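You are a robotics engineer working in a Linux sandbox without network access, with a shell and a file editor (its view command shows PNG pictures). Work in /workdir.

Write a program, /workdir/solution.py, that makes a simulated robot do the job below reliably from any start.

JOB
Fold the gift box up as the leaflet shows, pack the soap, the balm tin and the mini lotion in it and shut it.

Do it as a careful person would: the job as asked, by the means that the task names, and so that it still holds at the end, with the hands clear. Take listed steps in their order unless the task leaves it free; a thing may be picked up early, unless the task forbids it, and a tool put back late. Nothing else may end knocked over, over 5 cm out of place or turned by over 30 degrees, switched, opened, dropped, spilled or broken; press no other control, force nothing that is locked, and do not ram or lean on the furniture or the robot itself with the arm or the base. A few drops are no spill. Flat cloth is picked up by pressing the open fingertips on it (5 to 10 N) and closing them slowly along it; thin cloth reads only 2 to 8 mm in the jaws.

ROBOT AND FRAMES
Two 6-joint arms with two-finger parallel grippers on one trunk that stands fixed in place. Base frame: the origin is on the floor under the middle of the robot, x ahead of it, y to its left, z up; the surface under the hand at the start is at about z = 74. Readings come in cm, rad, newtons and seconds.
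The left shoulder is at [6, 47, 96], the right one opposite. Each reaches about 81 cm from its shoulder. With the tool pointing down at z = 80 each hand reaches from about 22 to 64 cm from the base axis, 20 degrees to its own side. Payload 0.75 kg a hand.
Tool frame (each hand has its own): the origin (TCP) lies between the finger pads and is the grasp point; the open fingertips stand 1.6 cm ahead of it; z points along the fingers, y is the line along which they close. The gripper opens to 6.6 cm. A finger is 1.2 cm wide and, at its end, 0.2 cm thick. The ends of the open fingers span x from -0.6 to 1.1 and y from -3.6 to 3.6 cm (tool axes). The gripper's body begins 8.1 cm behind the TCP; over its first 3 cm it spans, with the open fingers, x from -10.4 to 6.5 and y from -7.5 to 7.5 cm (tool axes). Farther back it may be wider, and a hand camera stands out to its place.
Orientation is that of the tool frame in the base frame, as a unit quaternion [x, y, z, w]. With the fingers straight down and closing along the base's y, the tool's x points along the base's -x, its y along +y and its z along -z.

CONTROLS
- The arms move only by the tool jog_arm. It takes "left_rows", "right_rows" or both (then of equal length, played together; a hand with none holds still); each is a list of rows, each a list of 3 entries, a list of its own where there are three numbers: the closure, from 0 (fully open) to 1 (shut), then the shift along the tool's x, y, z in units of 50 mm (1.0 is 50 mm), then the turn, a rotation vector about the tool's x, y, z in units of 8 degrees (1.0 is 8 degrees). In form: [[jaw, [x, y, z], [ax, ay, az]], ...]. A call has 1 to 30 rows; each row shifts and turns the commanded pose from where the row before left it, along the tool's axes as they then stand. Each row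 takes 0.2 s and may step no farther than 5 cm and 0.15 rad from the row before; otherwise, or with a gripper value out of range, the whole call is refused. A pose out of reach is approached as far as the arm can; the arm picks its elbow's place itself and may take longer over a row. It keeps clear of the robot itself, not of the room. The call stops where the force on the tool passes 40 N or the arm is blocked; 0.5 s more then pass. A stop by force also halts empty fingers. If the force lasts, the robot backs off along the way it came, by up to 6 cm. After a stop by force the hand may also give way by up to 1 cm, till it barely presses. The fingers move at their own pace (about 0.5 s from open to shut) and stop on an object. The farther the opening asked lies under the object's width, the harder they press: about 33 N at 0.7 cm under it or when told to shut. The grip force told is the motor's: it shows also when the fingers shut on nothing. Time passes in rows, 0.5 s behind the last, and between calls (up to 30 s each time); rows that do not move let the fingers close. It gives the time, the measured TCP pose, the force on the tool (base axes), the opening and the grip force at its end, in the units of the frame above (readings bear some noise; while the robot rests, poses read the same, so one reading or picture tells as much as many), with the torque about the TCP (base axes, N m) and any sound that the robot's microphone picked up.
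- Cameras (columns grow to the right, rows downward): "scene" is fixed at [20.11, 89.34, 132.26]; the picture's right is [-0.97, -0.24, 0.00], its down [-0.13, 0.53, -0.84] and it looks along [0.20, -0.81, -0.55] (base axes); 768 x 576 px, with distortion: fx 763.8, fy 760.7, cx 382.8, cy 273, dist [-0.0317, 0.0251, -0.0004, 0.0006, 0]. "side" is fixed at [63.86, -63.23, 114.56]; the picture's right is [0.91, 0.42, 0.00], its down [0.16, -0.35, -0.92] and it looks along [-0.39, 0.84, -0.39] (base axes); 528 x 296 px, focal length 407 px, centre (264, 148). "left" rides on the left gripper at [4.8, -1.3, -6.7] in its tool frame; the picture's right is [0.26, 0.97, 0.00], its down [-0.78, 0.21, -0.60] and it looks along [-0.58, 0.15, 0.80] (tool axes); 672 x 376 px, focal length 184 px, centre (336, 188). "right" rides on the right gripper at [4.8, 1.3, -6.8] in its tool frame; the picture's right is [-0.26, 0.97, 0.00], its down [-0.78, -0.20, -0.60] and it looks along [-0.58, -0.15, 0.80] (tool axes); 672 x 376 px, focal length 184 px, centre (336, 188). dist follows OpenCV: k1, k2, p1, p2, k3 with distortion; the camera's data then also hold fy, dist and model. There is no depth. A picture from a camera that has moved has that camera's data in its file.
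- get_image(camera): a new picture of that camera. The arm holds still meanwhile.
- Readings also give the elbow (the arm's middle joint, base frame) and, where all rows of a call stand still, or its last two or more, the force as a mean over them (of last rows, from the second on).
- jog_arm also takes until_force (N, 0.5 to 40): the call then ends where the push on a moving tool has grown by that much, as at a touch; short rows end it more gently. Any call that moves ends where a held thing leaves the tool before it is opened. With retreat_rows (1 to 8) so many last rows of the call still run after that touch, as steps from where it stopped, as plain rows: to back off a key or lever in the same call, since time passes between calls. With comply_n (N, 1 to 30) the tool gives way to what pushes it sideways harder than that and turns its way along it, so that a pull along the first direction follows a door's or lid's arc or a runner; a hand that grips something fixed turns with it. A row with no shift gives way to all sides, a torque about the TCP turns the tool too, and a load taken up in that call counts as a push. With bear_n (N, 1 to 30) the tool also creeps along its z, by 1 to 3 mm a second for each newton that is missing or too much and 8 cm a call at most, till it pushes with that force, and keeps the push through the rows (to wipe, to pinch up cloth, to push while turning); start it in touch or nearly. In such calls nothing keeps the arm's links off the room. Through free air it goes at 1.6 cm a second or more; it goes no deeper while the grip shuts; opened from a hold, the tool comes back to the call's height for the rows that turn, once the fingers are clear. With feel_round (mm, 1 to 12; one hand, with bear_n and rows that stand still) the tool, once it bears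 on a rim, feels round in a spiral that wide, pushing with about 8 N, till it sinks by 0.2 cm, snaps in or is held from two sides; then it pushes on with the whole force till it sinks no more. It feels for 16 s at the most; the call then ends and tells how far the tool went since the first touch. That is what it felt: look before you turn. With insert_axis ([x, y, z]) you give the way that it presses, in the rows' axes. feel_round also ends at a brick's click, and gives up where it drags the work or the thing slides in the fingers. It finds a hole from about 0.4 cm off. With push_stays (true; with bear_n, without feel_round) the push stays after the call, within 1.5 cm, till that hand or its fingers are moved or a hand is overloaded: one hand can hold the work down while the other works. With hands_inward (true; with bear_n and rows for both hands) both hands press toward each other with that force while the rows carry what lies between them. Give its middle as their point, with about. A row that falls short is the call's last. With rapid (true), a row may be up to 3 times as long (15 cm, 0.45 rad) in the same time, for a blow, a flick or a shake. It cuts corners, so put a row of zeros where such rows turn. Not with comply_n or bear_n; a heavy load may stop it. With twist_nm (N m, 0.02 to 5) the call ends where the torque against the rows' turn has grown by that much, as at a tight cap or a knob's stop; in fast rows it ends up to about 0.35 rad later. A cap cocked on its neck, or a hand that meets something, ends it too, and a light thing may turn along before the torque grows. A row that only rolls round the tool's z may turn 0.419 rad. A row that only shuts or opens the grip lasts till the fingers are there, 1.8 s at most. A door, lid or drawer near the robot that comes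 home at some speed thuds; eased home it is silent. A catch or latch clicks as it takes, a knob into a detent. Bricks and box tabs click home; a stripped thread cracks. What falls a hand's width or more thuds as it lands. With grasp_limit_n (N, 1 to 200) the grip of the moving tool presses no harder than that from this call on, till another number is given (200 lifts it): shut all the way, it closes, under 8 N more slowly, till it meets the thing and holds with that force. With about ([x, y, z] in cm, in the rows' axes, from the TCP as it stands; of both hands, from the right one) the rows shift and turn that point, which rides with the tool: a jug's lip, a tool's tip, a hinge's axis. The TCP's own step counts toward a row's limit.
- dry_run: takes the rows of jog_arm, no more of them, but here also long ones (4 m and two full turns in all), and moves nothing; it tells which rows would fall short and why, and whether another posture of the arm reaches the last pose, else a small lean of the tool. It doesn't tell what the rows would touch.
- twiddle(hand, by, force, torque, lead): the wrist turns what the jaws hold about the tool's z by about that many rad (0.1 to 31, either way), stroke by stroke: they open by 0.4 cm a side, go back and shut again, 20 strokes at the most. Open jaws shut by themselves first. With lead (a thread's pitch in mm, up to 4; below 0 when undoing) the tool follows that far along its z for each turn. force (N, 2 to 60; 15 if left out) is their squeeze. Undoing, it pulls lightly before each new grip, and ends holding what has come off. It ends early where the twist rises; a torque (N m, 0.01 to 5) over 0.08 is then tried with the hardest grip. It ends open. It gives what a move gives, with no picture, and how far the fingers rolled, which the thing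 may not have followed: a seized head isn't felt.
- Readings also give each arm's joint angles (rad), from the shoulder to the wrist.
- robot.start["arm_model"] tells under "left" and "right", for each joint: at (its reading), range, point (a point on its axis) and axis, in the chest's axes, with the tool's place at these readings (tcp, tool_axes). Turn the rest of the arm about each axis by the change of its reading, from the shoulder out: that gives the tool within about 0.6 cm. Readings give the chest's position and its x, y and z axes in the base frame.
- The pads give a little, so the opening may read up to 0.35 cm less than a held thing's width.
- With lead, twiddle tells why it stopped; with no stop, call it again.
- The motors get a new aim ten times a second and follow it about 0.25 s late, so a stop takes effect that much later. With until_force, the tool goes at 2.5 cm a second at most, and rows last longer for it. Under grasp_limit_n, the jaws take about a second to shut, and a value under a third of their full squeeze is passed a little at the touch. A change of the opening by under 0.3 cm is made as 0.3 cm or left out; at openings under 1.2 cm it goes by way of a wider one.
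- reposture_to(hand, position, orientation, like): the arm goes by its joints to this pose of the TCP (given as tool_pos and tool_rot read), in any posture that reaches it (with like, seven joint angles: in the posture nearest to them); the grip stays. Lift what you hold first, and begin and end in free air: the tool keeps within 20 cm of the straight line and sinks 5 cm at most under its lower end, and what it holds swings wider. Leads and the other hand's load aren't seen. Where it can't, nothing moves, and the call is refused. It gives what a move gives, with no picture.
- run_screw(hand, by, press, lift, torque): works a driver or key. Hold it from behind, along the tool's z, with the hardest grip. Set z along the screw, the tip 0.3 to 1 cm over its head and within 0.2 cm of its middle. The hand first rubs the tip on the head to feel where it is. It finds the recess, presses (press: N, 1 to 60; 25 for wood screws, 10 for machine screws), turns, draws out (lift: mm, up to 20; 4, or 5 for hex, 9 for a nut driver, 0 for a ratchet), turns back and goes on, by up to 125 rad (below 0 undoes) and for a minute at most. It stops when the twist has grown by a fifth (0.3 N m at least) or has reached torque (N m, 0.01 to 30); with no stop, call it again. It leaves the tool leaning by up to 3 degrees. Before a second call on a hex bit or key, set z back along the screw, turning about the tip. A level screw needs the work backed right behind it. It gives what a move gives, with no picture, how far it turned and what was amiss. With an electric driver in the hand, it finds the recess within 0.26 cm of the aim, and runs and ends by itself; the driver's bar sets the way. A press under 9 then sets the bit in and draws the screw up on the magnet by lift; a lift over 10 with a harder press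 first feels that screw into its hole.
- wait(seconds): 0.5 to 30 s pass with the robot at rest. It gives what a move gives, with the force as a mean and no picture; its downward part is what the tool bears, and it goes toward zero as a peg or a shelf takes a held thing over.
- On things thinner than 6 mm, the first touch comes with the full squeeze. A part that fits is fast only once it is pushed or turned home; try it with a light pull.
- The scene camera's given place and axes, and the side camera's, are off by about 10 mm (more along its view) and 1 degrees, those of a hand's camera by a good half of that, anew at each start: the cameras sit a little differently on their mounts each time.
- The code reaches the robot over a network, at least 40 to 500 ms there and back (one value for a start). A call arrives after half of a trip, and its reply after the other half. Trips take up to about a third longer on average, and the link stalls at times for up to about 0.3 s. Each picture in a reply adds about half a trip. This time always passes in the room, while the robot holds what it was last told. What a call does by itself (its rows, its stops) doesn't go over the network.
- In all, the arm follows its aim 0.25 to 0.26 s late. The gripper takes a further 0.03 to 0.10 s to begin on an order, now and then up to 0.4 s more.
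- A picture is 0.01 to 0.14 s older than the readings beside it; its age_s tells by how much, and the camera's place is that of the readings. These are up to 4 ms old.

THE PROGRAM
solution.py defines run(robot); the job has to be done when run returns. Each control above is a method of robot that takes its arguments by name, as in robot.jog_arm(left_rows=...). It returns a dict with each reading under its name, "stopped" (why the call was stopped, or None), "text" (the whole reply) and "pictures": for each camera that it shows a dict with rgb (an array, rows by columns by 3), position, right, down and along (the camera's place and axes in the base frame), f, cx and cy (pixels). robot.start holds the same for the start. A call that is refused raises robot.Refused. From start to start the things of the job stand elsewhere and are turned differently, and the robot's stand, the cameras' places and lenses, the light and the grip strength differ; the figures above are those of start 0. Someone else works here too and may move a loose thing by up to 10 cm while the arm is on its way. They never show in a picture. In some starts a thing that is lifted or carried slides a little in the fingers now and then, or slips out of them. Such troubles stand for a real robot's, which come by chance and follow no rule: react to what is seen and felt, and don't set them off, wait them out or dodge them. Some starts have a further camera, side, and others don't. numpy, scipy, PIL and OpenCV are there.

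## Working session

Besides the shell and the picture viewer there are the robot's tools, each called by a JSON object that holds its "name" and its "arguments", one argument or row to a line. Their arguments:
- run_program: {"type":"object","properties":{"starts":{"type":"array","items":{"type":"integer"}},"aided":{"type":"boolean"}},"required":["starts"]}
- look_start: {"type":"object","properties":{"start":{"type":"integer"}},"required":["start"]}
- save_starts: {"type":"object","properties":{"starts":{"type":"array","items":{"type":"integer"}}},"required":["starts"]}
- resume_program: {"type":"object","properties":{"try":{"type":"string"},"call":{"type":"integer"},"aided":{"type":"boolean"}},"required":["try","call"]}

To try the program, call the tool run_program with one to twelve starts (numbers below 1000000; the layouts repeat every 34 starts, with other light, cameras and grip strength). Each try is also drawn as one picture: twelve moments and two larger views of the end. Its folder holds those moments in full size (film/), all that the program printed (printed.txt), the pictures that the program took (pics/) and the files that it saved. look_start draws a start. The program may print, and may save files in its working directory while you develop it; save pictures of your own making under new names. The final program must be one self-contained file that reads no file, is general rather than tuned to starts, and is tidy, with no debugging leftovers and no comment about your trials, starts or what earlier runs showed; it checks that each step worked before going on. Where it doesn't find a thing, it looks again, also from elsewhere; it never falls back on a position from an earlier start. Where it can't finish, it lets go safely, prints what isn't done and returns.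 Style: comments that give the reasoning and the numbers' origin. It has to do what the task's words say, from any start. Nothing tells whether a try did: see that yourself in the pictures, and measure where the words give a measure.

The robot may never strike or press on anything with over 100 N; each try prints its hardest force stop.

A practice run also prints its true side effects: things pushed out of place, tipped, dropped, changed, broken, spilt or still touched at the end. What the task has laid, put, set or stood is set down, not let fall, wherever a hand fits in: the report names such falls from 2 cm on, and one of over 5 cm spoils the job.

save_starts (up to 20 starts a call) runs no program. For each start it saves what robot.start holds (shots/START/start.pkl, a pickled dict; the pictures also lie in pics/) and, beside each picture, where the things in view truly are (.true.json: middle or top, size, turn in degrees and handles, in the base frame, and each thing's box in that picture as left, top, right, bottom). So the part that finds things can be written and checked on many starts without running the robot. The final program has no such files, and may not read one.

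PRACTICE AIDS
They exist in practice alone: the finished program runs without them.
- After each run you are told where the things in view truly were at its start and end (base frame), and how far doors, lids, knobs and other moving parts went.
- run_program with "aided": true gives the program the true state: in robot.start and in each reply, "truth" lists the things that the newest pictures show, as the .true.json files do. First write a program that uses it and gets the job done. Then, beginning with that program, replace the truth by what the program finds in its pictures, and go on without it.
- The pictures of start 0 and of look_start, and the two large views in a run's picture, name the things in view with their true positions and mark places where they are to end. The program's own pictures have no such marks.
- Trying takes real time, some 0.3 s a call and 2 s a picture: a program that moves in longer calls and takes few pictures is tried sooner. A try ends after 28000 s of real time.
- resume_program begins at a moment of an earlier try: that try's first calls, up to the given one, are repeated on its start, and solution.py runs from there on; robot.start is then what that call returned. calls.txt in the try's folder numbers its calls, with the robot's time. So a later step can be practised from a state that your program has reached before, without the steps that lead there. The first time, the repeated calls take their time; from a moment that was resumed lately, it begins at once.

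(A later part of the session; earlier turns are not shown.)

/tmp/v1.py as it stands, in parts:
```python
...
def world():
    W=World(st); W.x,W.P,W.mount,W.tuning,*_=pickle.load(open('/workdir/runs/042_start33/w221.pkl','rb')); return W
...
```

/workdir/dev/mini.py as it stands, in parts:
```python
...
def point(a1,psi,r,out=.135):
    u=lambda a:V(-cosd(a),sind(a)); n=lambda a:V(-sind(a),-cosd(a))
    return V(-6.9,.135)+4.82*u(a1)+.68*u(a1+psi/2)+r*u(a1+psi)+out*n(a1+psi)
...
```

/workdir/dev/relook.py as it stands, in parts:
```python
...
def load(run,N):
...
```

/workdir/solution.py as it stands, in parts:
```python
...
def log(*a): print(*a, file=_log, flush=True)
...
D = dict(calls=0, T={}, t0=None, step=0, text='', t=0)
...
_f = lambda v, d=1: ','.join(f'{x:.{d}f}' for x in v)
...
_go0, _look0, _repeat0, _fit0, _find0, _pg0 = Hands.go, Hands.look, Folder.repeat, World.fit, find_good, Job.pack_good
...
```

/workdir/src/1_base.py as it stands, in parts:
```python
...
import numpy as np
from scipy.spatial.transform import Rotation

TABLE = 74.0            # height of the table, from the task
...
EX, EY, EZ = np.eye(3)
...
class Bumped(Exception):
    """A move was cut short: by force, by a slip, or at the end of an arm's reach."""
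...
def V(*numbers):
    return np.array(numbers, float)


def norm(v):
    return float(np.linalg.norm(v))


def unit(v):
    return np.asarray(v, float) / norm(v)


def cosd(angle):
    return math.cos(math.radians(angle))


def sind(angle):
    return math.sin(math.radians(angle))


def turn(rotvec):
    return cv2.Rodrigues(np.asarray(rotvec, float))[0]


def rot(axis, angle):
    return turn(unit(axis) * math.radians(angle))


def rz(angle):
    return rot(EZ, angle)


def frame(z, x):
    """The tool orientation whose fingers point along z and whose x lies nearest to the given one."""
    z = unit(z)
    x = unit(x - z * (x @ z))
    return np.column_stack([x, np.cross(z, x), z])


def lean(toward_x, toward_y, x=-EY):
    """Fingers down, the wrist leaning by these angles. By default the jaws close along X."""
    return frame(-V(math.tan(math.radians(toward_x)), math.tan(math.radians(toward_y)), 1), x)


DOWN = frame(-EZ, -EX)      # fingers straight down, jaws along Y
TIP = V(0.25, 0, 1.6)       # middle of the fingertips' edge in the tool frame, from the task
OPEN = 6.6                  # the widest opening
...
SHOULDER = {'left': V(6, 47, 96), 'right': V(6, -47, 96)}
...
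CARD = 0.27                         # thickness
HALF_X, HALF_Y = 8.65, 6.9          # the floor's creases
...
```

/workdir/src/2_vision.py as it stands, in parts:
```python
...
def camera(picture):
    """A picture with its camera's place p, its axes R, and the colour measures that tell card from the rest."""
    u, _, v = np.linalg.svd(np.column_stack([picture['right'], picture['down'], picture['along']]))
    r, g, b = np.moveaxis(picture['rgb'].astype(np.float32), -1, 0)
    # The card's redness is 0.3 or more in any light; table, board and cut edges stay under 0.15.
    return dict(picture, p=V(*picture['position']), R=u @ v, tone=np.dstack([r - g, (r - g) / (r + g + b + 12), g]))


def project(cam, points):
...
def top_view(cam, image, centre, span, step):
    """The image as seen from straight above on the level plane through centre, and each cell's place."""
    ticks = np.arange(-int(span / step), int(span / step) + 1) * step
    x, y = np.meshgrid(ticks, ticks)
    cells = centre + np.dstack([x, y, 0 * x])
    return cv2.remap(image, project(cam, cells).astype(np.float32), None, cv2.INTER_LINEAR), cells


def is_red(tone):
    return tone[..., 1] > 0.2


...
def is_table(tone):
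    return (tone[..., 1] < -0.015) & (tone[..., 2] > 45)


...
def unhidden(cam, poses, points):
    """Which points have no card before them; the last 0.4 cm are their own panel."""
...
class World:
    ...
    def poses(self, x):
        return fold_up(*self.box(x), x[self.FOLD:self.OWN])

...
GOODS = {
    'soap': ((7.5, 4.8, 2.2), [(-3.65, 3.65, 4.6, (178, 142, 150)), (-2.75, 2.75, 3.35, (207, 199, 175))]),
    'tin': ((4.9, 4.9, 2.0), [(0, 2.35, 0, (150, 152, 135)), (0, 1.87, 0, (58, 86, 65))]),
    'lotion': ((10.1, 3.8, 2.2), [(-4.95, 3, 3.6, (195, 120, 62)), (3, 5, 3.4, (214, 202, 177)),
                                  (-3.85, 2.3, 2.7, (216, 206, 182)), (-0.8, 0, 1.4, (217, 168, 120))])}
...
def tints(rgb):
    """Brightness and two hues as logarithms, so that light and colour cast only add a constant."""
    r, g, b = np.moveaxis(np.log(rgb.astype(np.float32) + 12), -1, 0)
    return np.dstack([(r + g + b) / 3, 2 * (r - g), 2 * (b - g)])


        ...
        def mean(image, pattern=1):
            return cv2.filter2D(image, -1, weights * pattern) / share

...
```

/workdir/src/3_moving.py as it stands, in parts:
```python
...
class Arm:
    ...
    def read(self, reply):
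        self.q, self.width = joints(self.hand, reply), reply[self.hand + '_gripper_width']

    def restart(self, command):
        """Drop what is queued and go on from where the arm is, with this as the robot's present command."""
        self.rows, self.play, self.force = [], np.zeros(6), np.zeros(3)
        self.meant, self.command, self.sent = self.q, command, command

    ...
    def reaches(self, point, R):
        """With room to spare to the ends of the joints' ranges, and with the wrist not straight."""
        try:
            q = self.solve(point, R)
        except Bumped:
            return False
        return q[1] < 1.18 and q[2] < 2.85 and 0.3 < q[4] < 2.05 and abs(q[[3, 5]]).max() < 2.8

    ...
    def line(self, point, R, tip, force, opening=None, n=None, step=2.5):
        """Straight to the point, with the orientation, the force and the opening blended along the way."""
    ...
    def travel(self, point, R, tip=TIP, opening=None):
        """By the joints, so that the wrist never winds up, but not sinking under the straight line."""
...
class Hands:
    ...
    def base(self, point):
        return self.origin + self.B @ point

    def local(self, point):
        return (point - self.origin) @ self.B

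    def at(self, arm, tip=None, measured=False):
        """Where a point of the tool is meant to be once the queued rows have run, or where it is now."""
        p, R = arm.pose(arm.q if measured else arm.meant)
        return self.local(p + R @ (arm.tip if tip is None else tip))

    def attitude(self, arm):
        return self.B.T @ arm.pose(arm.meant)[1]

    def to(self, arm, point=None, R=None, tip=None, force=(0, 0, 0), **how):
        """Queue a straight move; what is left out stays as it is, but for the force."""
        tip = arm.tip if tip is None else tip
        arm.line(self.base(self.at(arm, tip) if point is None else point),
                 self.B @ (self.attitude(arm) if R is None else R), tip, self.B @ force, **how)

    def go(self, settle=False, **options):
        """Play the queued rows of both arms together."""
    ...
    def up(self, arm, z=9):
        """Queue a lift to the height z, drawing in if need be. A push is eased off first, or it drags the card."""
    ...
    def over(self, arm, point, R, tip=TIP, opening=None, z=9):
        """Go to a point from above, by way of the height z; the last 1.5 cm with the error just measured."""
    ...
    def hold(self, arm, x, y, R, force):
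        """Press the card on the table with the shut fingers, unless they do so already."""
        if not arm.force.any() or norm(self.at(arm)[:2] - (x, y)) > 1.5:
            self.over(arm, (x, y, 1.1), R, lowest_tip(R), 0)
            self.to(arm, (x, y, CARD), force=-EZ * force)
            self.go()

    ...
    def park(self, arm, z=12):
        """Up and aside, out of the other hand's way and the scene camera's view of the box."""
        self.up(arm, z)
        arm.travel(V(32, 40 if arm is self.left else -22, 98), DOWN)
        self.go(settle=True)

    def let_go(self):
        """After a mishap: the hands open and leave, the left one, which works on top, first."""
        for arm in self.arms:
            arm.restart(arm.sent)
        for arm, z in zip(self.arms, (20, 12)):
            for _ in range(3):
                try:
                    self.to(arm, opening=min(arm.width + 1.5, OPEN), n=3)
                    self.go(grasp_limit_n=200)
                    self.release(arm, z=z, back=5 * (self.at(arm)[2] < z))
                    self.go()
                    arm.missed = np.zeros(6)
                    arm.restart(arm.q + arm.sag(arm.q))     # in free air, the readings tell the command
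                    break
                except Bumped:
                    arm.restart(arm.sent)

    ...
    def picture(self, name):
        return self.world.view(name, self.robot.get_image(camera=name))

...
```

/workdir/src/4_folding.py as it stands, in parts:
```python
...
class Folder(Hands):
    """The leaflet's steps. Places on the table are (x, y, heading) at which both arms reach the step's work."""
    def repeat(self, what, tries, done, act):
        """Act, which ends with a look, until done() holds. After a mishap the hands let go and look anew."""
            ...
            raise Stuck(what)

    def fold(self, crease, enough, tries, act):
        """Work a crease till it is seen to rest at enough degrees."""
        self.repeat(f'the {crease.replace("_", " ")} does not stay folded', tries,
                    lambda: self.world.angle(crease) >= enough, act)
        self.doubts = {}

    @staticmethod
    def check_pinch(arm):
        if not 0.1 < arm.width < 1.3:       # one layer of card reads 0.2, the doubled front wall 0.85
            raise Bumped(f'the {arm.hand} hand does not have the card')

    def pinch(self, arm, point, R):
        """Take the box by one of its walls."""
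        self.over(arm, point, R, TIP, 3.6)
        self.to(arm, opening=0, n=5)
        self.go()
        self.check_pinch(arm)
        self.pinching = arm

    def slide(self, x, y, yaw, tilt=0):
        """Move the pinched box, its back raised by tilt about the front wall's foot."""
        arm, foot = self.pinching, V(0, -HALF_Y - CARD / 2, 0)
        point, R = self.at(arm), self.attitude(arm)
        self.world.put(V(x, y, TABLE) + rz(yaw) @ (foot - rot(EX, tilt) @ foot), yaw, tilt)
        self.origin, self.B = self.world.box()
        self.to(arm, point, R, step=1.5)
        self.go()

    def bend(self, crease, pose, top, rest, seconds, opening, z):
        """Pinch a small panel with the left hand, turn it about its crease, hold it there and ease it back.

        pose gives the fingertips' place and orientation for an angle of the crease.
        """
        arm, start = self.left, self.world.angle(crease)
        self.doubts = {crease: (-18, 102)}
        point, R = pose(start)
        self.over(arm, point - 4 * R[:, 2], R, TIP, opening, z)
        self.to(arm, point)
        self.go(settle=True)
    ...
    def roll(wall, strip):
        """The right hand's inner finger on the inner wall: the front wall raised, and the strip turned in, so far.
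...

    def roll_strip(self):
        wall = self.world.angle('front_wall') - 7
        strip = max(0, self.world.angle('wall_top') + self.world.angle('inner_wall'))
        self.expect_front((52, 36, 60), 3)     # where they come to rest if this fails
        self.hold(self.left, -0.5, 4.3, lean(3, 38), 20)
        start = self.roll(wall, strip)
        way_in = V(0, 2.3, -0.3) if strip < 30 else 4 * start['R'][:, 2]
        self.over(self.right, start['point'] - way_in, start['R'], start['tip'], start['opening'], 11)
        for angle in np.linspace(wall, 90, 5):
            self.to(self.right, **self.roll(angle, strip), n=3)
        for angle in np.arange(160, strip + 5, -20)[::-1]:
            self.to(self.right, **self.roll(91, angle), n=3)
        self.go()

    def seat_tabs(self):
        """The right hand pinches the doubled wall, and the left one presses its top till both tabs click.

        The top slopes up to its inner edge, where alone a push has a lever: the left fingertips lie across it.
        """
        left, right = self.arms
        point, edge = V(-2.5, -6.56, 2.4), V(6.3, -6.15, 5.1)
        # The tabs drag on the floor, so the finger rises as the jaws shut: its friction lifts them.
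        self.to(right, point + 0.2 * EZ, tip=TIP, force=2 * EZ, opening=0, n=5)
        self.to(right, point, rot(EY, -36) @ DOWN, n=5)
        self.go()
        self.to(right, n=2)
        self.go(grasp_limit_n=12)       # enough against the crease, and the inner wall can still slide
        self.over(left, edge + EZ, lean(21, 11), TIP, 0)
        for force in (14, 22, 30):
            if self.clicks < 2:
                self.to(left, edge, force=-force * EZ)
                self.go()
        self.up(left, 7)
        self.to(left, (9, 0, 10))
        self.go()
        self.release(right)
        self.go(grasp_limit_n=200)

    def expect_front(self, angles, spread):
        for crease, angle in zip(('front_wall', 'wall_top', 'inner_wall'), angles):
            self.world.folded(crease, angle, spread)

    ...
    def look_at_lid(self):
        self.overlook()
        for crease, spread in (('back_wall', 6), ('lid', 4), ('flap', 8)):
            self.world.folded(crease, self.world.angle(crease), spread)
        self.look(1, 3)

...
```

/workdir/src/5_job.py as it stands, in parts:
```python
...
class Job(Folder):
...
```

View /tmp/v.png

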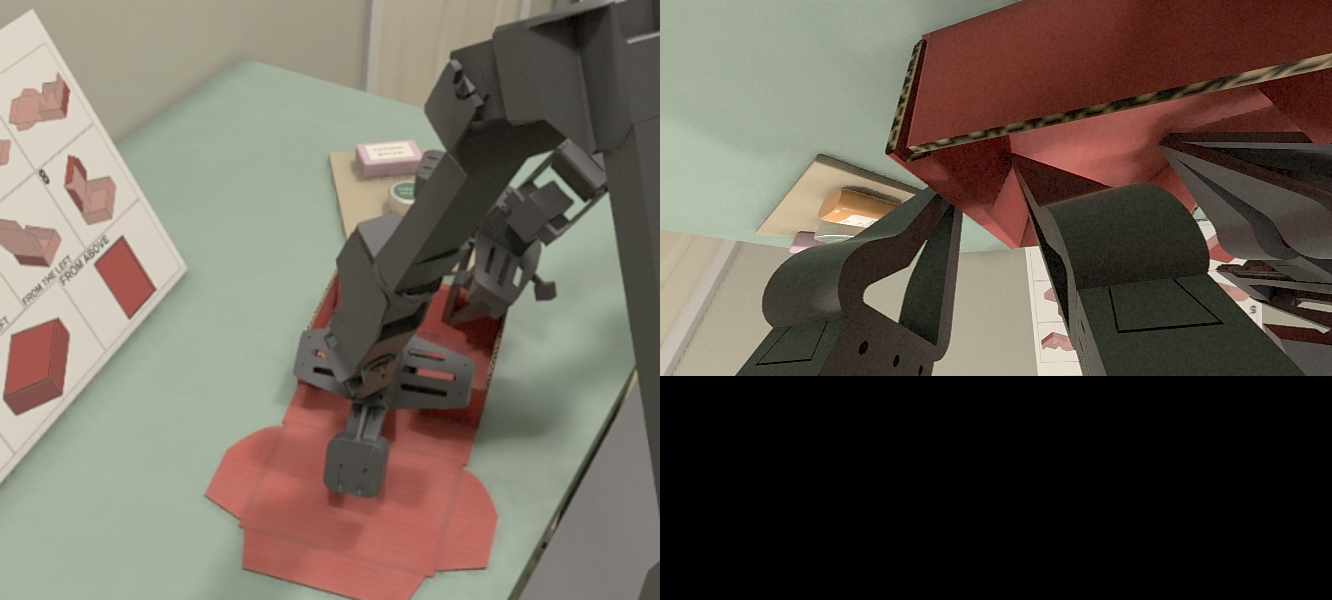

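```bash
cd /workdir; python3 - <<'E'
p='src/3_moving.py'; s=open(p).read()
s=s.replace('''        """After a mishap: the hands open and leave, the left one, which works on top, first."""
        for arm in self.arms:
            arm.restart(arm.sent)
        for arm, z in zip(self.arms, (20, 12)):
            for _ in range(3):
''','''        """After a mishap the hands open and leave: the higher one first, while the other keeps the card down."""
        for arm in self.arms:
            arm.restart(arm.sent)
        for arm in sorted(self.arms, key=lambda arm: -self.at(arm, TIP)[2]):
            z = 20 if arm is self.left else 12
            for _ in range(3):
''')
open(p,'w').write(s)
p='src/4_folding.py'; s=open(p).read()
a=s.index("    def roll_strip(self):"); b=s.index("    def seat_tabs(self):")
s=s[:a]+'''    @staticmethod
    def prop(wall, gap=0):
        """The right hand's outer finger under the front wall, with the jaws wide astride a strip that has a set."""
        R, Q = rot(EX, 45) @ rot(EY, -10) @ DOWN, rot(EX, 90 - wall)
        return dict(point=V(-2.5, -HALF_Y, CARD / 2) + Q @ V(0, -CARD / 2 - gap, 3.6), R=R, opening=OPEN,
                    tip=TIP - EY * np.sign(R[1, 1]) * OPEN / 2, force=4 * (gap == 0) * Q @ EY)

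    def roll_strip(self):
        """Raise the front wall, then turn the strip in over the ears; turned in earlier, it would land before them."""
        wall = self.world.angle('front_wall') - 7
        strip = max(0, self.world.angle('wall_top') + self.world.angle('inner_wall'))
        self.expect_front((52, 50, 52), 5)      # where they come to rest if this fails
        self.hold(self.left, -0.5, 4.3, lean(3, 38), 20)
        start = self.roll(wall, strip) if strip < 30 else self.prop(wall, 0.5)
        way_in = V(0, 2.3, -0.3) if strip < 30 else 4 * start['R'][:, 2]
        self.over(self.right, start['point'] - way_in, start['R'], start['tip'], start['opening'], 11)
        if strip >= 30:
            self.to(self.right, **start)
        for angle in np.linspace(wall, 90, 5):
            self.to(self.right, **self.roll(angle, strip) if strip < 30 else self.prop(angle), n=3)
        for angle in np.arange(160, strip + 5, -20)[::-1]:
            self.to(self.right, **self.roll(91, angle), n=3)
        self.go()

'''+s[b:]
open(p,'w').write(s)
E
cat > dev/x_b.py <<'E'

_rs0 = Folder.roll_strip; _n = [0]
def _rs(s):
    _rs0(s); _n[0] += 1
    if _n[0] <= 2: raise Bumped('imitated')
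Folder.roll_strip = _rs
E
dev/mk runs/071_start145/w168.pkl stop=raise_back dev/x_b.py
```

```text
(no output)
```

{"name": "resume_program", "arguments": {
  "try": "071_start145",
  "call": 168,
  "aided": true
}}

```text
start 145: the program ran to its end; ended at 493 s after 46 calls; force stops 0; side effects: none; picture: runs/073_start145/film.png
truly, at the start (base frame, cm): gift box middle [44.8, 22.3, 74.1], turned 23.0 degrees; soap middle [56.6, -17.8, 75.9], turned -138.0 degrees; gift box inside top [44.7, 22.5, 74.3], turned 23.0 degrees; balm tin middle [50.6, -11.3, 75.8], turned -154.0 degrees; mini lotion middle [46.3, -3.5, 75.9], turned -59.0 degrees; gift box left side middle [34.6, 18.1, 74.1], turned to 0.0 degrees (shut 90.0, open 0.0); gift box left back ear middle [31.0, 26.6, 74.1], turned to 0.0 degrees (shut 90.0, open 0.0); gift box left front ear middle [38.2, 9.3, 74.1], turned to -0.0 degrees (shut 90.0, open 0.0); gift box back wall middle [41.2, 30.9, 74.1], turned to -0.0 degrees (shut 90.0, open 0.0); gift box front wall middle [48.4, 13.7, 74.1], turned to -0.0 degrees (shut 90.0, open 0.0); gift box wall top middle [49.4, 11.2, 74.1], turned to -0.0 degrees (shut 90.0, open 0.0); gift box inner wall middle [50.5, 8.7, 74.1], turned to 0.0 degrees (shut 90.0, open 0.0); gift box left lid wing middle [28.5, 35.5, 74.1], turned to 0.0 degrees (shut 90.0, open 0.0); gift box lid middle [37.8, 39.0, 74.1], turned to -0.0 degrees (shut 90.0, open 0.0); gift box right side middle [55.0, 26.6, 74.1], turned to 0.0 degrees (shut 90.0, open 0.0); parts board middle [51.4, -10.7, 74.4], turned -144.0 degrees
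truly, at the end (base frame, cm): gift box middle [38.9, 12.3, 74.2], turned 15.0 degrees; soap middle [56.6, -17.8, 75.9], turned -138.0 degrees; gift box inside top [38.9, 12.4, 74.3], turned 15.0 degrees; balm tin middle [50.6, -11.3, 75.8], turned -154.0 degrees; mini lotion middle [46.3, -3.5, 75.9], turned -59.0 degrees; gift box left front ear middle [35.1, 4.4, 76.6], turned to 89.6 degrees (shut 90.0, open 0.0); gift box wall top middle [40.6, 5.9, 79.0], turned to 80.0 degrees (shut 90.0, open 0.0); gift box inner wall middle [40.5, 6.3, 76.7], turned to 99.0 degrees (shut 90.0, open 0.0); gift box front wall middle [40.7, 5.6, 76.6], turned to 89.5 degrees (shut 90.0, open 0.0); gift box left side middle [30.5, 10.0, 76.6], turned to 88.8 degrees (shut 90.0, open 0.0); gift box right front ear middle [46.2, 7.4, 76.6], turned to 89.6 degrees (shut 90.0, open 0.0); gift box left back ear middle [31.3, 17.3, 76.6], turned to 83.5 degrees (shut 90.0, open 0.0); gift box right side middle [47.3, 14.6, 76.6], turned to 88.8 degrees (shut 90.0, open 0.0); gift box right back ear middle [42.9, 20.3, 76.6], turned to 86.5 degrees (shut 90.0, open 0.0); gift box back wall middle [36.4, 21.3, 74.2], turned to -0.0 degrees (shut 90.0, open 0.0); parts board middle [51.4, -10.7, 74.4], turned -144.0 degrees
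truly, parts that move: gift box left side turns from 90 (shut) to 0 (open) degrees: 0 at the start, 0 to 90 on the way, 88.8 at the end; gift box left back ear turns from 90 (shut) to 0 (open) degrees: 0 at the start, 0 to 86.6 on the way, 83.5 at the end; gift box left front ear turns from 90 (shut) to 0 (open) degrees: -0 at the start, -0 to 89.7 on the way, 89.6 at the end; gift box back wall turns from 90 (shut) to 0 (open) degrees: -0 at the start, -0.8 to 0.2 on the way, -0 at the end; gift box front wall turns from 90 (shut) to 0 (open) degrees: -0 at the start, -0 to 90.1 on the way, 89.5 at the end; gift box wall top turns from 90 (shut) to 0 (open) degrees: -0 at the start, -0 to 97 on the way, 80 at the end; gift box inner wall turns from 90 (shut) to 0 (open) degrees: 0 at the start, 0 to 112.3 on the way, 99 at the end; gift box left lid wing turns from 90 (shut) to 0 (open) degrees: 0 at the start, 0 to 0.2 on the way, 0.2 at the end
finished
```

```bash
cd /workdir; dev/ls $(dev/L) | cut -c1-150 | head -60
```

```text
== #168 t=389 roll_front
-- #168 t=389 try: the front wall does not lock
#171 hold<roll_strip l -0.4,4.5,0.1 e 0.1,0.2,-0.2 F -2,6,23 w0.00 | -0.0,-0.1,-0.8 fw=33  
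#175 roll_strip<_rs r -2.8,-4.8,1.8 e -0.3,0.1,-0.1 F -2,4,3 w2.86 | 0.1,-0.2,0.2 iw=62 wt=97  
#176 let_go<roll_front r -2.9,-4.6,1.9 e -0.2,0.2,0.2 F -0,-1,-0 w4.36 | 0.1,-0.2,0.2 iw=52 wt=95  
#177 let_go<roll_front r -5.2,-5.9,11.4 e -0.3,0.0,-0.6 F 0,1,-2 w4.33 | 0.1,-0.2,0.2 fw=49 iw=30 wt=54  
#178 let_go<roll_front l -0.5,4.1,0.3 e -0.0,-0.2,0.2 F 0,-0,-0 w1.50 | 0.3,-0.2,0.2 fw=48 iw=30 wt=53  
#179 let_go<roll_front l -0.8,6.9,19.6 e -0.5,-0.1,-0.4 F -0,-1,-1 w2.60 | -0.2,-0.4,0.2 fw=48 iw=30 wt=53  
#182 LOOK SLSLSL at 38.5,12.5,14.3 iw=29 fw=55 OFF fw+7 wt-5 | 0.0,-0.1,-0.3 fw=48 iw=30 wt=53
-- #182 t=419 try: the front wall does not lock
#185 hold<roll_strip l -0.7,4.4,0.0 e -0.2,0.1,-0.2 F -2,5,21 w0.00 | 0.0,-0.1,-0.3 fw=48 iw=30 wt=53  
#189 roll_strip<_rs r -2.9,-5.1,1.5 e -0.4,-0.2,-0.4 F -2,3,1 w2.79 | 0.1,-0.2,-0.3 iw=75 wt=88  
#190 let_go<roll_front r -3.0,-5.0,1.2 e -0.1,0.1,-0.3 F 4,5,-2 w4.36 | 0.1,-0.2,-0.3 iw=66 wt=89  
#191 let_go<roll_front r -5.3,-6.2,11.7 e -0.3,-0.0,-0.3 F 0,1,-1 w4.33 | 0.1,-0.2,-0.3 fw=50 iw=39 wt=54  
#192 let_go<roll_front l -0.8,4.3,0.2 e -0.1,0.1,0.1 F 0,-0,-0 w1.54 | 0.2,-0.3,0.7 fw=49 iw=39 wt=53  
#193 let_go<roll_front l -0.8,7.0,19.4 e -0.3,0.2,-0.6 F 0,-1,-3 w2.62 | -0.2,-0.4,0.7 fw=49 iw=39 wt=53  
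#196 LOOK SLSLSL at 38.3,12.2,15.3 iw=41 fw=58 OFF fw+9 wt-10 | 0.0,-0.1,-0.3 fw=49 iw=39 wt=53
-- #196 t=450 try: the front wall does not lock
#199 hold<roll_strip l -0.6,4.6,0.0 e -0.1,0.3,-0.2 F -2,6,22 w0.00 | 0.0,-0.1,-0.3 fw=49 iw=39 wt=53  
#203 roll_strip<_rs r -2.5,-5.3,1.4 e 0.0,-0.4,-0.4 F -5,0,1 w2.77 | 0.1,-0.3,0.7 iw=84  
#204 seat_tabs<act2 r -2.5,-6.9,1.7 e 0.0,-0.3,-0.7 F 4,4,-4 w0.84 | 0.1,-0.5,0.7 iw=112 wt=68  
#205 seat_tabs<act2 r -2.5,-6.9,1.7 e 0.0,-0.3,-0.7 F 3,3,-6 w0.86 | 0.1,-0.5,0.7 iw=112 wt=68  
#208 seat_tabs<act2 l 6.4,-6.3,5.3 e 0.1,-0.1,0.2 F 1,0,19 w0.00 | 0.1,-0.3,-0.3 T3 iw=108 wt=72  
#209 seat_tabs<act2 l 6.4,-6.2,5.1 e 0.1,-0.0,-0.0 F -3,3,26 w0.00 | 0.1,-0.3,0.7 T3 heard: click, click 
#210 seat_tabs<act2 l 9.1,-0.1,9.8 e 0.1,-0.1,-0.2 F 3,-5,-1 w0.00 | 0.1,-0.3,0.7 T3  
#211 seat_tabs<act2 r -5.1,-6.9,9.0 e 0.3,-0.3,-0.0 F 0,1,-2 w2.57 | 0.2,-0.1,-0.3  
#214 LOOK SLSLSL at 38.6,12.2,15.5  | -0.0,-0.1,-0.5 wt=80
FINISHED t=492 -0.0,-0.1,-0.5 wt=80
```

```bash
cd /workdir; cat > /tmp/c.py <<'E'
import sys,pickle,glob,cv2,numpy as np
exec(open('/workdir/src/1_base.py').read()+open('/workdir/src/2_vision.py').read())
def tile(f,name,span=9):
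    d=pickle.load(open(f,'rb')); c=V(*d['T'][name]['centre']); c[:2]-=d['t0'][:2]
    im,_=top_view(d['cam'],d['cam']['rgb'],c+EZ*1,span,span/110); return im[::-1,:,::-1]
rows=[]
for r,n,ks in (('071_start138','tin',(313,315,317,318,323)),('071_start146','lotion',(353,355,357,358,363))):
    rows.append(np.hstack([tile(f'/workdir/runs/{r}/g{k}.pkl',n) for k in ks]))
cv2.imwrite('/tmp/v.png',np.vstack(rows))
E
python3 /tmp/c.py; python3 -c "
import pickle; print(pickle.load(open('/workdir/runs/071_start146/g353.pkl','rb'))['T'])"
```

```text
{'soap': {'name': 'soap', 'centre': [36.3, 15.0, 75.4], 'size': [7.5, 4.8, 2.2], 'yaw': -165.0, 'tilt': 0, 'foot_top_z': [74.3, 76.5]}, 'tin': {'name': 'balm tin', 'centre': [43.9, 17.0, 75.3], 'size': [4.9, 4.9, 2.0], 'yaw': -148.0, 'tilt': 0, 'foot_top_z': [74.3, 76.3]}, 'lotion': {'name': 'mini lotion', 'centre': [31.1, 5.7, 75.9], 'size': [3.8, 10.1, 2.2], 'yaw': -49.0, 'tilt': 90, 'foot_top_z': [73.9, 77.8]}}
```

View /tmp/v.png

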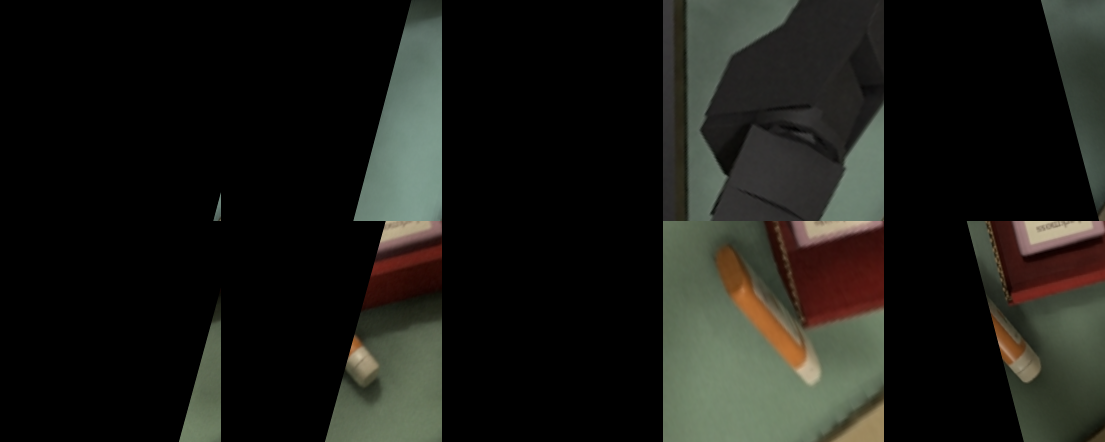

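```bash
cd /workdir; cat > dev/q/hue.py <<'E'
import sys,pickle,glob,cv2,numpy as np
exec(open('/workdir/src/1_base.py').read()+open('/workdir/src/2_vision.py').read())
import matplotlib; matplotlib.use('Agg')
E
cat > dev/q/hue.py <<'E'
import sys,pickle,glob,cv2,numpy as np
exec(open('/workdir/src/1_base.py').read()+open('/workdir/src/2_vision.py').read())
np.set_printoptions(precision=2,suppress=True,linewidth=200)
H={}; acc={}
for r in sorted(glob.glob('/workdir/runs/071*')):
    for f in sorted(glob.glob(r+'/g*.pkl')):
        d=pickle.load(open(f,'rb')); cam=d['cam']; rgb=cv2.GaussianBlur(cam['rgb'],(0,0),0.8); t=tints(rgb); tone=camera(dict(cam,position=cam['p']))['tone']
        tb=is_table(tone)&(tone[...,1]<-0.03)
        if tb.sum()<3000: continue
        ref=np.median(t[tb],0); acc.setdefault('table abs',[]).append(ref); acc.setdefault('table',[]).extend((t[tb]-ref)[::500])
        rd=(tone[...,1]>0.27)&(tone[...,0]>15); acc.setdefault('card',[]).extend((t[rd]-ref)[::100])
        for n,T in d['T'].items():
            if not T or T.get('old') or T['tilt']: continue
            c=V(*T['centre']); c[:2]-=d['t0'][:2]; R=rz(T['yaw']+(90 if n=='lotion' else 0))
            for lab,p in {'soap':[('pink',(3.2,0,1.1)),('pink',(-3.2,0,1.1)),('s cream',(0,1.3,1.1))],'tin':[('silver',(2.15,0,1)),('silver',(-2.15,0,1)),('green',(0,1.3,1))],'lotion':[('end+',(4.3,0,1.1)),('end-',(-4.5,0,1.1))]}[n]+([('board',(0,3.2,-1.1))] if c[2]>75.7 and n=='soap' else []):
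                uv=project(cam,c+R@V(*p)).round().astype(int)
                if 0<=uv[0]<rgb.shape[1] and 0<=uv[1]<rgb.shape[0] and rgb[uv[1],uv[0]].max()>50 and cam['name']!='scene' and tone[uv[1],uv[0],1]<0.27: acc.setdefault(lab,[]).append(t[uv[1],uv[0]]-ref)
for k,v in acc.items(): print(k,len(v),*np.percentile(np.array(v),[10,50,90],axis=0).T)
E
python3 dev/q/hue.py
```

```text
table abs 303 [4.68 4.81 4.91] [-0.35 -0.26 -0.19] [-0.44 -0.32 -0.2 ]
table 47422 [-0.23  0.    0.07] [-0.03  0.    0.03] [-0.03  0.    0.03]
card 82526 [-1.38 -0.73 -0.44] [1.72 1.91 2.1 ] [-0.05  0.07  0.13]
pink 256 [-0.01  0.21  0.36] [0.67 0.71 0.76] [0.32 0.38 0.41]
s cream 131 [0.23 0.4  0.55] [0.37 0.39 0.42] [-0.    0.05  0.1 ]
board 34 [-0.29 -0.04  0.42] [0.4  0.51 0.68] [-0.16  0.05  0.34]
silver 301 [-0.15  0.12  0.51] [0.19 0.31 0.43] [-0.02  0.12  0.26]
green 135 [-0.69 -0.56 -0.41] [-0.69 -0.46 -0.19] [-0.21 -0.16 -0.08]
end+ 131 [0.27 0.46 0.57] [0.33 0.39 0.41] [0.04 0.08 0.11]
end- 136 [-0.1   0.05  0.22] [0.85 1.08 1.16] [-0.94 -0.71 -0.35]
```

```bash
cd /workdir; cp -r src dev/src_before_slip; python3 - <<'E'
p='src/2_vision.py'; s=open(p).read()
s=s.rstrip('\n')+'''


# A thing that has slipped out of the hand may lie on any face, or aslant. It is then known by its colours alone.
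BACKDROPS = V((112, 131, 111), (150, 50, 42), (170, 145, 105))      # table, card and board in the drawings' light


def votes(cam, name, poses, points):
    """What a picture says of each point: 1 for the thing's hues, -2 for others, 0 if card or the robot hides it."""
    backdrops, own = tints(BACKDROPS[None])[0], tints(V(*(layer[3] for layer in GOODS[name][1]))[None])[0]
    seen, table = tints(cv2.GaussianBlur(cam['rgb'], (0, 0), 0.7)), is_table(cam['tone'])
    if table.sum() > 2000:      # the table's known colour takes out the light and the colour cast
        seen += backdrops[0] - np.median(seen[table], 0)
    near, other = (np.min([np.linalg.norm((seen - tint)[..., 1:], axis=2) for tint in palette], 0)
                   for palette in (own, backdrops))
    vote = np.clip((np.minimum(other, 0.4) - near) / 0.1, -2, 1).astype(np.float32)
    vote[(seen[..., 0] < backdrops[0, 0] - 0.6) & ~is_red(cam['tone']) & ~table] = 0
    said = cv2.remap(vote, project(cam, points).astype(np.float32), None, cv2.INTER_LINEAR)
    return said * unhidden(cam, poses, points.reshape(-1, 3)).reshape(said.shape)


def find_body(cams, name, poses, around, span, level=False):
    """The middle and the axes (length, width, height) of the thing's body where the pictures vote for it, or None.

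    The best of many random poses are varied ever more finely. If level, it lies flat at around's height.
    """
    half, step, rng = V(*GOODS[name][0]) / 2, 0.3, np.random.default_rng(0)
    ticks = np.arange(-span - 6, span + 6, step)
    heights = around[2] + np.arange(-0.3, 2.7, step) if level else TABLE + np.arange(-0.3, 11, step)
    cells = np.stack(np.meshgrid(around[0] + ticks, around[1] + ticks, heights, indexing='ij'), -1)
    volume = np.mean([votes(cam, name, poses, cells.reshape(len(ticks), -1, 3)) for cam in cams], 0)
    volume = volume.reshape(cells.shape[:3])
    volume[..., 0] = volume[..., -1] = volume[[0, -1]] = volume[:, [0, -1]] = -2
    body = np.stack(np.meshgrid(*(np.linspace(0.2 - h, h - 0.2, int(2.6 * h) + 1) for h in half)), -1).reshape(-1, 3)
    body = body[(np.abs(body[:, :2] / half[:2]) ** (2 if name == 'tin' else 6)).sum(1) < 1]
    free = V(1, 1, 0) if level else np.ones(3)
    spin = EZ if level else np.ones(3)
    likely = np.maximum(uniform_filter(volume, 5), 0).ravel() ** 4 + 1e-12
    middles = cells.reshape(-1, 3)[rng.choice(len(likely), 4000, p=likely / likely.sum())]
    middles = middles * free + (around + half * EZ) * (1 - free)
    axes = Rotation.from_rotvec(rng.normal(0, 1.5, middles.shape) * spin)
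    for spread in 0.8 ** np.arange(14):
        at = (middles[:, None] + body @ axes.as_matrix().transpose(0, 2, 1) - cells[0, 0, 0]) / step
        scores = map_coordinates(volume, at.T, order=1, mode='nearest').mean(0)
        best = np.argsort(-scores)[:100]
        middle, R, score = middles[best[0]], axes[best[0]].as_matrix(), scores[best[0]]
        kin = np.repeat(best, 15)
        noise = rng.normal(0, spread, (2, len(kin), 3)) * (np.arange(len(kin)) % 15 > 0)[:, None]
        middles, axes = middles[kin] + 0.7 * free * noise[0], Rotation.from_rotvec(0.3 * spin * noise[1]) * axes[kin]
    return middle, R, score

'''
open(p,'w').write(s)
p='src/1_base.py'; s=open(p).read()
s=s.replace("from scipy.spatial","from scipy.ndimage import map_coordinates, uniform_filter\nfrom scipy.spatial")
open(p,'w').write(s)
E
cat > dev/x_drop.py <<'E'

# data gathering: each good slips at a given share of the left hand's carry; pictures of it are saved
SLIPS = dict(soap=0.45, tin=0.62, lotion=0.5)
def _views(s, point):
    cams = []
    for arm, other in (s.arms, s.arms[::-1]):
        s.park(other); way = unit((SHOULDER[arm.hand] - point) * (1, 1, 0))
        for angle in (5, 30) if arm is s.left else (15, 35):
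            R = frame(-EZ * cosd(angle) - way * sind(angle), way)
            if arm.reaches(point - 22 * R[:, 2], R):
                s.up(arm, 19); arm.travel(point - 22 * R[:, 2], R, TIP, OPEN); s.go(settle=True); cams.append(s.picture(arm.hand))
    s.park(s.right)
    return cams + [s.picture('scene')]
class Dropped(Exception): pass
_lt0 = Job.lift_to
def _lt(s, arm, point, R):
    if arm is s.right: return _lt0(s, arm, point, R)
    s.up(arm, 6.9); a = s.at(arm); b = s.local(V(*point[:2], TABLE + 6.9)); u = SLIPS[D['name']]
    R0 = s.attitude(arm); Rm = R0 @ turn(Rotation.from_matrix(R0.T @ s.B.T @ R).as_rotvec() * u)
    s.to(arm, a + (b - a) * u, Rm, step=2); s.to(arm, a + (b - a) * (u + 0.1), opening=OPEN, n=1); s.to(arm, n=2)
    s.go(); raise Dropped()
def _pgd(s, name):
    D['name'] = name
    try: _pg0(s, name)
    except Dropped:
        p = s.base(s.at(s.left, measured=True)); p[2] = TABLE; s.up(s.left, 19); s.go(); s.look_at_lid()
        cams = _views(s, p); t = D['T'][name]
        pickle.dump(dict(cams=[{k: v for k, v in c.items() if k != 'tone'} for c in cams], T=t, t0=D['t0'], name=name, around=p, poses=s.world.poses(s.world.x)), open(f"b{D['calls']}.pkl", 'wb'))
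        log('DROP', name, _f(s.local(p)), '->', _f(s.local(V(*t['centre']))), t)
def _pack(s):
    for n in GOODS: _pgd(s, n)
Job.lift_to, Job.pack = _lt, _pack
E
grep -h "== .* pack" runs/071_*/log.txt | tr '\n' ' '; dev/mk runs/071_start146/$(grep -h "== .* pack" runs/071_start146/log.txt | sed -E 's/== #([0-9]+).*/w\1.pkl/') stop=shut dev/x_drop.py
```

```text
== #227 t=615 pack == #348 t=745 pack == #253 t=598 pack == #245 t=639 pack == #227 t=559 pack == #246 t=670 pack == #305 t=710 pack == #234 t=580 pack 
```

{"name": "resume_program", "arguments": {
  "try": "071_start146",
  "call": 227,
  "aided": true
}}

```text
start 146: the program ran to its end; ended at 881 s after 193 calls; force stops 0; side effects: soap was let fall 4 cm into its place; picture: runs/074_start146/film.png
truly, at the start (base frame, cm): gift box middle [36.1, 21.7, 74.1], turned -6.0 degrees; soap middle [36.7, -15.7, 75.9], turned 135.0 degrees; gift box inside top [36.1, 21.8, 74.3], turned -6.0 degrees; balm tin middle [43.0, -9.5, 75.8], turned 119.0 degrees; mini lotion middle [50.5, -4.8, 75.9], turned -146.0 degrees; parts board middle [43.6, -10.2, 74.4], turned 129.0 degrees; gift box back wall middle [36.9, 30.9, 74.1], turned to -0.0 degrees (shut 90.0, open 0.0); gift box left side middle [25.0, 22.7, 74.1], turned to 0.0 degrees (shut 90.0, open 0.0); gift box front wall middle [35.2, 12.4, 74.1], turned to -0.0 degrees (shut 90.0, open 0.0); gift box inner wall middle [34.6, 7.0, 74.1], turned to 0.0 degrees (shut 90.0, open 0.0); gift box right side middle [47.1, 20.6, 74.1], turned to 0.0 degrees (shut 90.0, open 0.0); gift box wall top middle [34.9, 9.6, 74.1], turned to -0.0 degrees (shut 90.0, open 0.0); gift box left back ear middle [25.9, 31.9, 74.1],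 turned to 0.0 degrees (shut 90.0, open 0.0); gift box left front ear middle [24.1, 13.3, 74.1], turned to -0.0 degrees (shut 90.0, open 0.0); gift box right back ear middle [47.9, 29.8, 74.1], turned to 0.0 degrees (shut 90.0, open 0.0); gift box right front ear middle [46.1, 11.1, 74.1], turned to -0.0 degrees (shut 90.0, open 0.0)
truly, at the end (base frame, cm): gift box middle [39.1, 17.3, 74.1], turned 14.0 degrees; soap middle [32.1, 5.8, 76.4], turned 166.0 degrees; gift box inside top [39.0, 17.4, 74.3], turned 14.0 degrees; balm tin middle [38.7, 8.3, 76.4], turned -158.0 degrees; mini lotion middle [32.6, 12.1, 80.1], turned -109.0 degrees; gift box lid flap middle [34.3, 36.4, 87.7], turned to 58.6 degrees (shut 90.0, open 0.0); gift box lid middle [35.4, 32.1, 81.6], turned to 0.1 degrees (shut 90.0, open 0.0); gift box left lid wing middle [27.6, 29.2, 83.1], turned to 86.9 degrees (shut 90.0, open 0.0); gift box right lid wing middle [43.6, 33.2, 83.1], turned to 88.3 degrees (shut 90.0, open 0.0); gift box back wall middle [37.0, 25.7, 75.7], turned to 41.3 degrees (shut 90.0, open 0.0); gift box left back ear middle [31.6, 22.3, 76.6], turned to 86.7 degrees (shut 90.0, open 0.0); gift box right back ear middle [43.3, 25.2, 76.6], turned to 86.8 degrees (shut 90.0, open 0.0); parts board middle [43.6, -10.2, 74.4], turned 129.0 degrees; gift box left side middle [30.6, 15.2, 76.6], turned to 88.8 degrees (shut 90.0, open 0.0); gift box right side middle [47.5, 19.4, 76.6], turned to 88.8 degrees (shut 90.0, open 0.0); gift box wall top middle [40.7, 10.8, 79.0], turned to 79.4 degrees (shut 90.0, open 0.0)
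truly, parts that move: gift box back wall turns from 90 (shut) to 0 (open) degrees: -0 at the start, -1.3 to 44.5 on the way, 41.3 at the end; gift box left side turns from 90 (shut) to 0 (open) degrees: 0 at the start, 0 to 142.3 on the way, 88.8 at the end; gift box front wall turns from 90 (shut) to 0 (open) degrees: -0 at the start, -3.1 to 90.3 on the way, 89.5 at the end; gift box inner wall turns from 90 (shut) to 0 (open) degrees: 0 at the start, 0 to 110.6 on the way, 99.6 at the end; gift box right side turns from 90 (shut) to 0 (open) degrees: 0 at the start, 0 to 139.9 on the way, 88.8 at the end; gift box wall top turns from 90 (shut) to 0 (open) degrees: -0 at the start, -0.2 to 96.9 on the way, 79.4 at the end; gift box left back ear turns from 90 (shut) to 0 (open) degrees: 0 at the start, -17.4 to 150.5 on the way, 86.7 at the end; gift box left front ear turns from 90 (shut) to 0 (open) degrees: -0 at the start, -17.5 to 149.7 on the way, 89.6 at the end
finished
```

```bash
cd /workdir; grep -h "DROP\|STOP\|BUMP" $(dev/L)/log.txt | cut -c1-250
cat > dev/q/body.py <<'E'
import sys,pickle,glob,cv2,time,numpy as np
exec(open('/workdir/src/1_base.py').read()+open('/workdir/src/2_vision.py').read())
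np.set_printoptions(precision=2,suppress=True,linewidth=200)
rows=[]
for f in sum((sorted(glob.glob(f'/workdir/runs/{a}*/b*.pkl') if '.pkl' not in a else glob.glob('/workdir/runs/'+a)) for a in sys.argv[1:]),[]):
    d=pickle.load(open(f,'rb')); cams=[dict(c,tone=camera(dict(c,position=c['p']))['tone']) for c in d['cams']]; T=d['T']; n=d['name']
    c=V(*T['centre']); c[:2]-=d['t0'][:2]; t=time.time(); m,R,sc=find_body(cams,n,d['poses'],d['around'],d.get('span',10),d.get('level',False),least=-9) if 'least' in find_body.__code__.co_varnames else find_body(cams,n,d['poses'],d['around'],d.get('span',10),d.get('level',False))
    print(f[14:],n,len(cams),f'score {sc:.2f} err',m-c,f"tilt {np.degrees(np.arccos(abs(R[2,2]))):.0f}/{T['tilt']} yaw {np.degrees(np.arctan2(R[1,0],R[0,0]))%180:.0f}/{(T['yaw']+90*(n=='lotion'))%180:.0f} z {c[2]-74:.1f} {time.time()-t:.1f}s")
    row=[]
    for cam in cams[:5]:
        im=cam['rgb'][...,::-1].copy(); h=V(*GOODS[n][0])/2; S=V(*itertools.product((-1,1),repeat=3)); uv=project(cam,m+(S*h)@R.T); u0=project(cam,c); k=100/(7.5*cam['f']/norm(c-cam['p']))
        im=cv2.warpAffine(im,V([k,0,100-k*u0[0]],[0,k,100-k*u0[1]]),(200,200)); uv=(uv-u0)*k+100
        for i in range(8):
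            for j in range(i):
                if abs(S[i]-S[j]).sum()==2: cv2.line(im,tuple(uv[i].astype(int).tolist()),tuple(uv[j].astype(int).tolist()),(255,255,0),1)
        row.append(im)
    rows.append(np.hstack(row+[np.zeros((200,200,3),np.uint8)]*(5-len(row))))
cv2.imwrite('/tmp/v.png',np.vstack(rows[-5:]))
E
python3 dev/q/body.py 074
```

```text
DROP soap -7.7,-6.6,-0.0 -> -9.4,-9.2,2.4 {'name': 'soap', 'centre': [32.1, 5.8, 76.4], 'size': [7.5, 4.8, 2.2], 'yaw': 166.0, 'tilt': 90, 'foot_top_z': [74.0, 78.8]}
DROP tin -0.3,-5.7,-0.0 -> -2.4,-8.5,2.4 {'name': 'balm tin', 'centre': [38.7, 8.3, 76.4], 'size': [4.9, 4.9, 2.0], 'yaw': -158.0, 'tilt': 99, 'foot_top_z': [73.4, 79.4]}
#359 _lt<carry l -10.4,-12.2,6.4 e -5.1,-7.4,-0.5 F -0,2,-0 w0.00 | -0.0,-0.0,0.1 bw=41 fbe=87 ffe=90 fs=89 gw=88? f=59? fw=90 iw=100 nbe=87 nfe=90 ns=89 nw=87? wt=79 stopped in row 7 (left hand): the held thing left the tool; the commanded pose is n
DROP lotion -7.7,-3.4,-0.0 -> -7.4,-3.3,6.1 {'name': 'mini lotion', 'centre': [32.6, 12.1, 80.1], 'size': [3.8, 10.1, 2.2], 'yaw': -109.0, 'tilt': 3, 'foot_top_z': [78.7, 81.4]}
074_start146/b282.pkl soap 5 score 0.81 err [0.   0.13 0.22] tilt 88/90 yaw 164/166 z 2.4 4.8s
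074_start146/b328.pkl tin 5 score 0.29 err [16.2  15.75  4.94] tilt 90/99 yaw 94/22 z 2.4 4.2s
074_start146/b420.pkl lotion 5 score 0.82 err [-0.09  0.16 -0.01] tilt 86/3 yaw 160/161 z 6.1 4.4s
```

View /tmp/v.png

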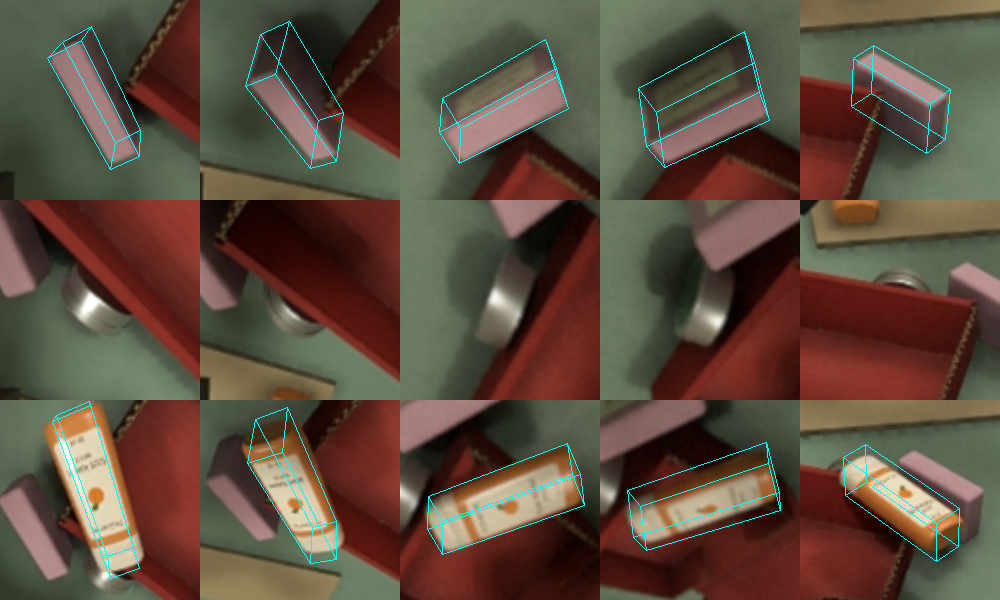

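```bash
cd /workdir; python3 - <<'E'
p='src/2_vision.py'; s=open(p).read()
a=s.index("def find_body(")
s=s[:a]+'''def find_body(cams, name, poses, around, span, level=False, least=0.3):
    """The middle and the axes (length, width, height) of the thing's body where the pictures vote for it, or None.

    The best of many random poses are varied ever more finely. If level, it lies flat at around's height.
    """
    half, step, rng = V(*GOODS[name][0]) / 2, 0.3, np.random.default_rng(0)
    ticks = np.arange(-span - half[0], span + half[0], step)
    heights = around[2] + np.arange(-0.3, 2.7, step) if level else TABLE + np.arange(-0.3, 11, step)
    cells = np.stack(np.meshgrid(around[0] + ticks, around[1] + ticks, heights, indexing='ij'), -1)
    said = np.array([votes(cam, name, poses, cells.reshape(len(ticks), -1, 3)) for cam in cams])
    volume = (said.sum(0) / ((said != 0).sum(0) + 0.2 * len(cams)) * 1.2).reshape(cells.shape[:3])
    volume[..., [0, -1]] = volume[[0, -1]] = volume[:, [0, -1]] = -2
    volume[cells[..., 0] > 58] = -2         # the leaflet's white is too like the labels' cream
    body = np.stack(np.meshgrid(*(np.linspace(0.2 - h, h - 0.2, int(2.6 * h) + 1) for h in half)), -1).reshape(-1, 3)
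    body = body[(np.abs(body[:, :2] / half[:2]) ** (2 if name == 'tin' else 6)).sum(1) < 1]
    sights = V(*(unit(cam['p'] - around) for cam in cams))
    shift, spin = (V(1, 1, 0), EZ) if level else np.ones((2, 3))
    likely = np.maximum(uniform_filter(volume, 5), 0).ravel() ** 4 + 1e-12
    middles = cells.reshape(-1, 3)[rng.choice(len(likely), 4000, p=likely / likely.sum())]
    middles = middles * shift + (around + half * EZ) * (1 - shift)
    axes = Rotation.from_rotvec(rng.normal(0, 1.5, middles.shape) * spin)
    for spread in 0.8 ** np.arange(14):
        Rs = axes.as_matrix()
        at = (middles[:, None] + body @ Rs.transpose(0, 2, 1) - cells[0, 0, 0]) / step
        scores = map_coordinates(volume, at.T, order=1, mode='nearest').mean(0)
        shown = (np.abs(sights @ Rs) / half).sum(2).mean(1)     # of poses that fit, the one that explains most
        best = np.argsort(-scores * shown**0.5)[:100]
        middle, R, score = middles[best[0]], Rs[best[0]], scores[best[0]]
        kin = np.repeat(best, 15)
        noise = rng.normal(0, spread, (2, len(kin), 3)) * (np.arange(len(kin)) % 15 > 0)[:, None]
        middles, axes = middles[kin] + 0.7 * shift * noise[0], Rotation.from_rotvec(0.3 * spin * noise[1]) * axes[kin]
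    return (middle, R, score) if score > least else None

'''
open(p,'w').write(s)
E
python3 dev/q/body.py 074
cat > dev/q/vm.py <<'E'
import sys,pickle,glob,cv2,time,numpy as np
exec(open('/workdir/src/1_base.py').read()+open('/workdir/src/2_vision.py').read())
d=pickle.load(open('/workdir/runs/'+sys.argv[1],'rb')); cams=[dict(c,tone=camera(dict(c,position=c['p']))['tone']) for c in d['cams']]; c=V(*d['T']['centre']); c[:2]-=d['t0'][:2]
A=[];B=[]
for cam in cams:
    im,cells=top_view(cam,cam['rgb'],c,5,0.05); v=votes(cam,d['name'],d['poses'],cells); A.append((255*(im[...,::-1]/255)**0.7).astype(np.uint8)); B.append(np.dstack([0*v,np.clip(v,0,1)*255,np.clip(-v/2,0,1)*255]).astype(np.uint8))
cv2.imwrite('/tmp/v.png',np.vstack([np.hstack(A),np.hstack(B)]))
E
python3 dev/q/vm.py 074_start146/b328.pkl
```

```text
074_start146/b282.pkl soap 5 score 0.89 err [-0.01  0.24  0.12] tilt 88/90 yaw 166/166 z 2.4 3.7s
074_start146/b328.pkl tin 5 score 0.30 err [-0.07  0.28  0.27] tilt 80/99 yaw 158/22 z 2.4 2.6s
074_start146/b420.pkl lotion 5 score 0.77 err [-0.15  0.03  0.05] tilt 14/3 yaw 159/161 z 6.1 4.1s
```

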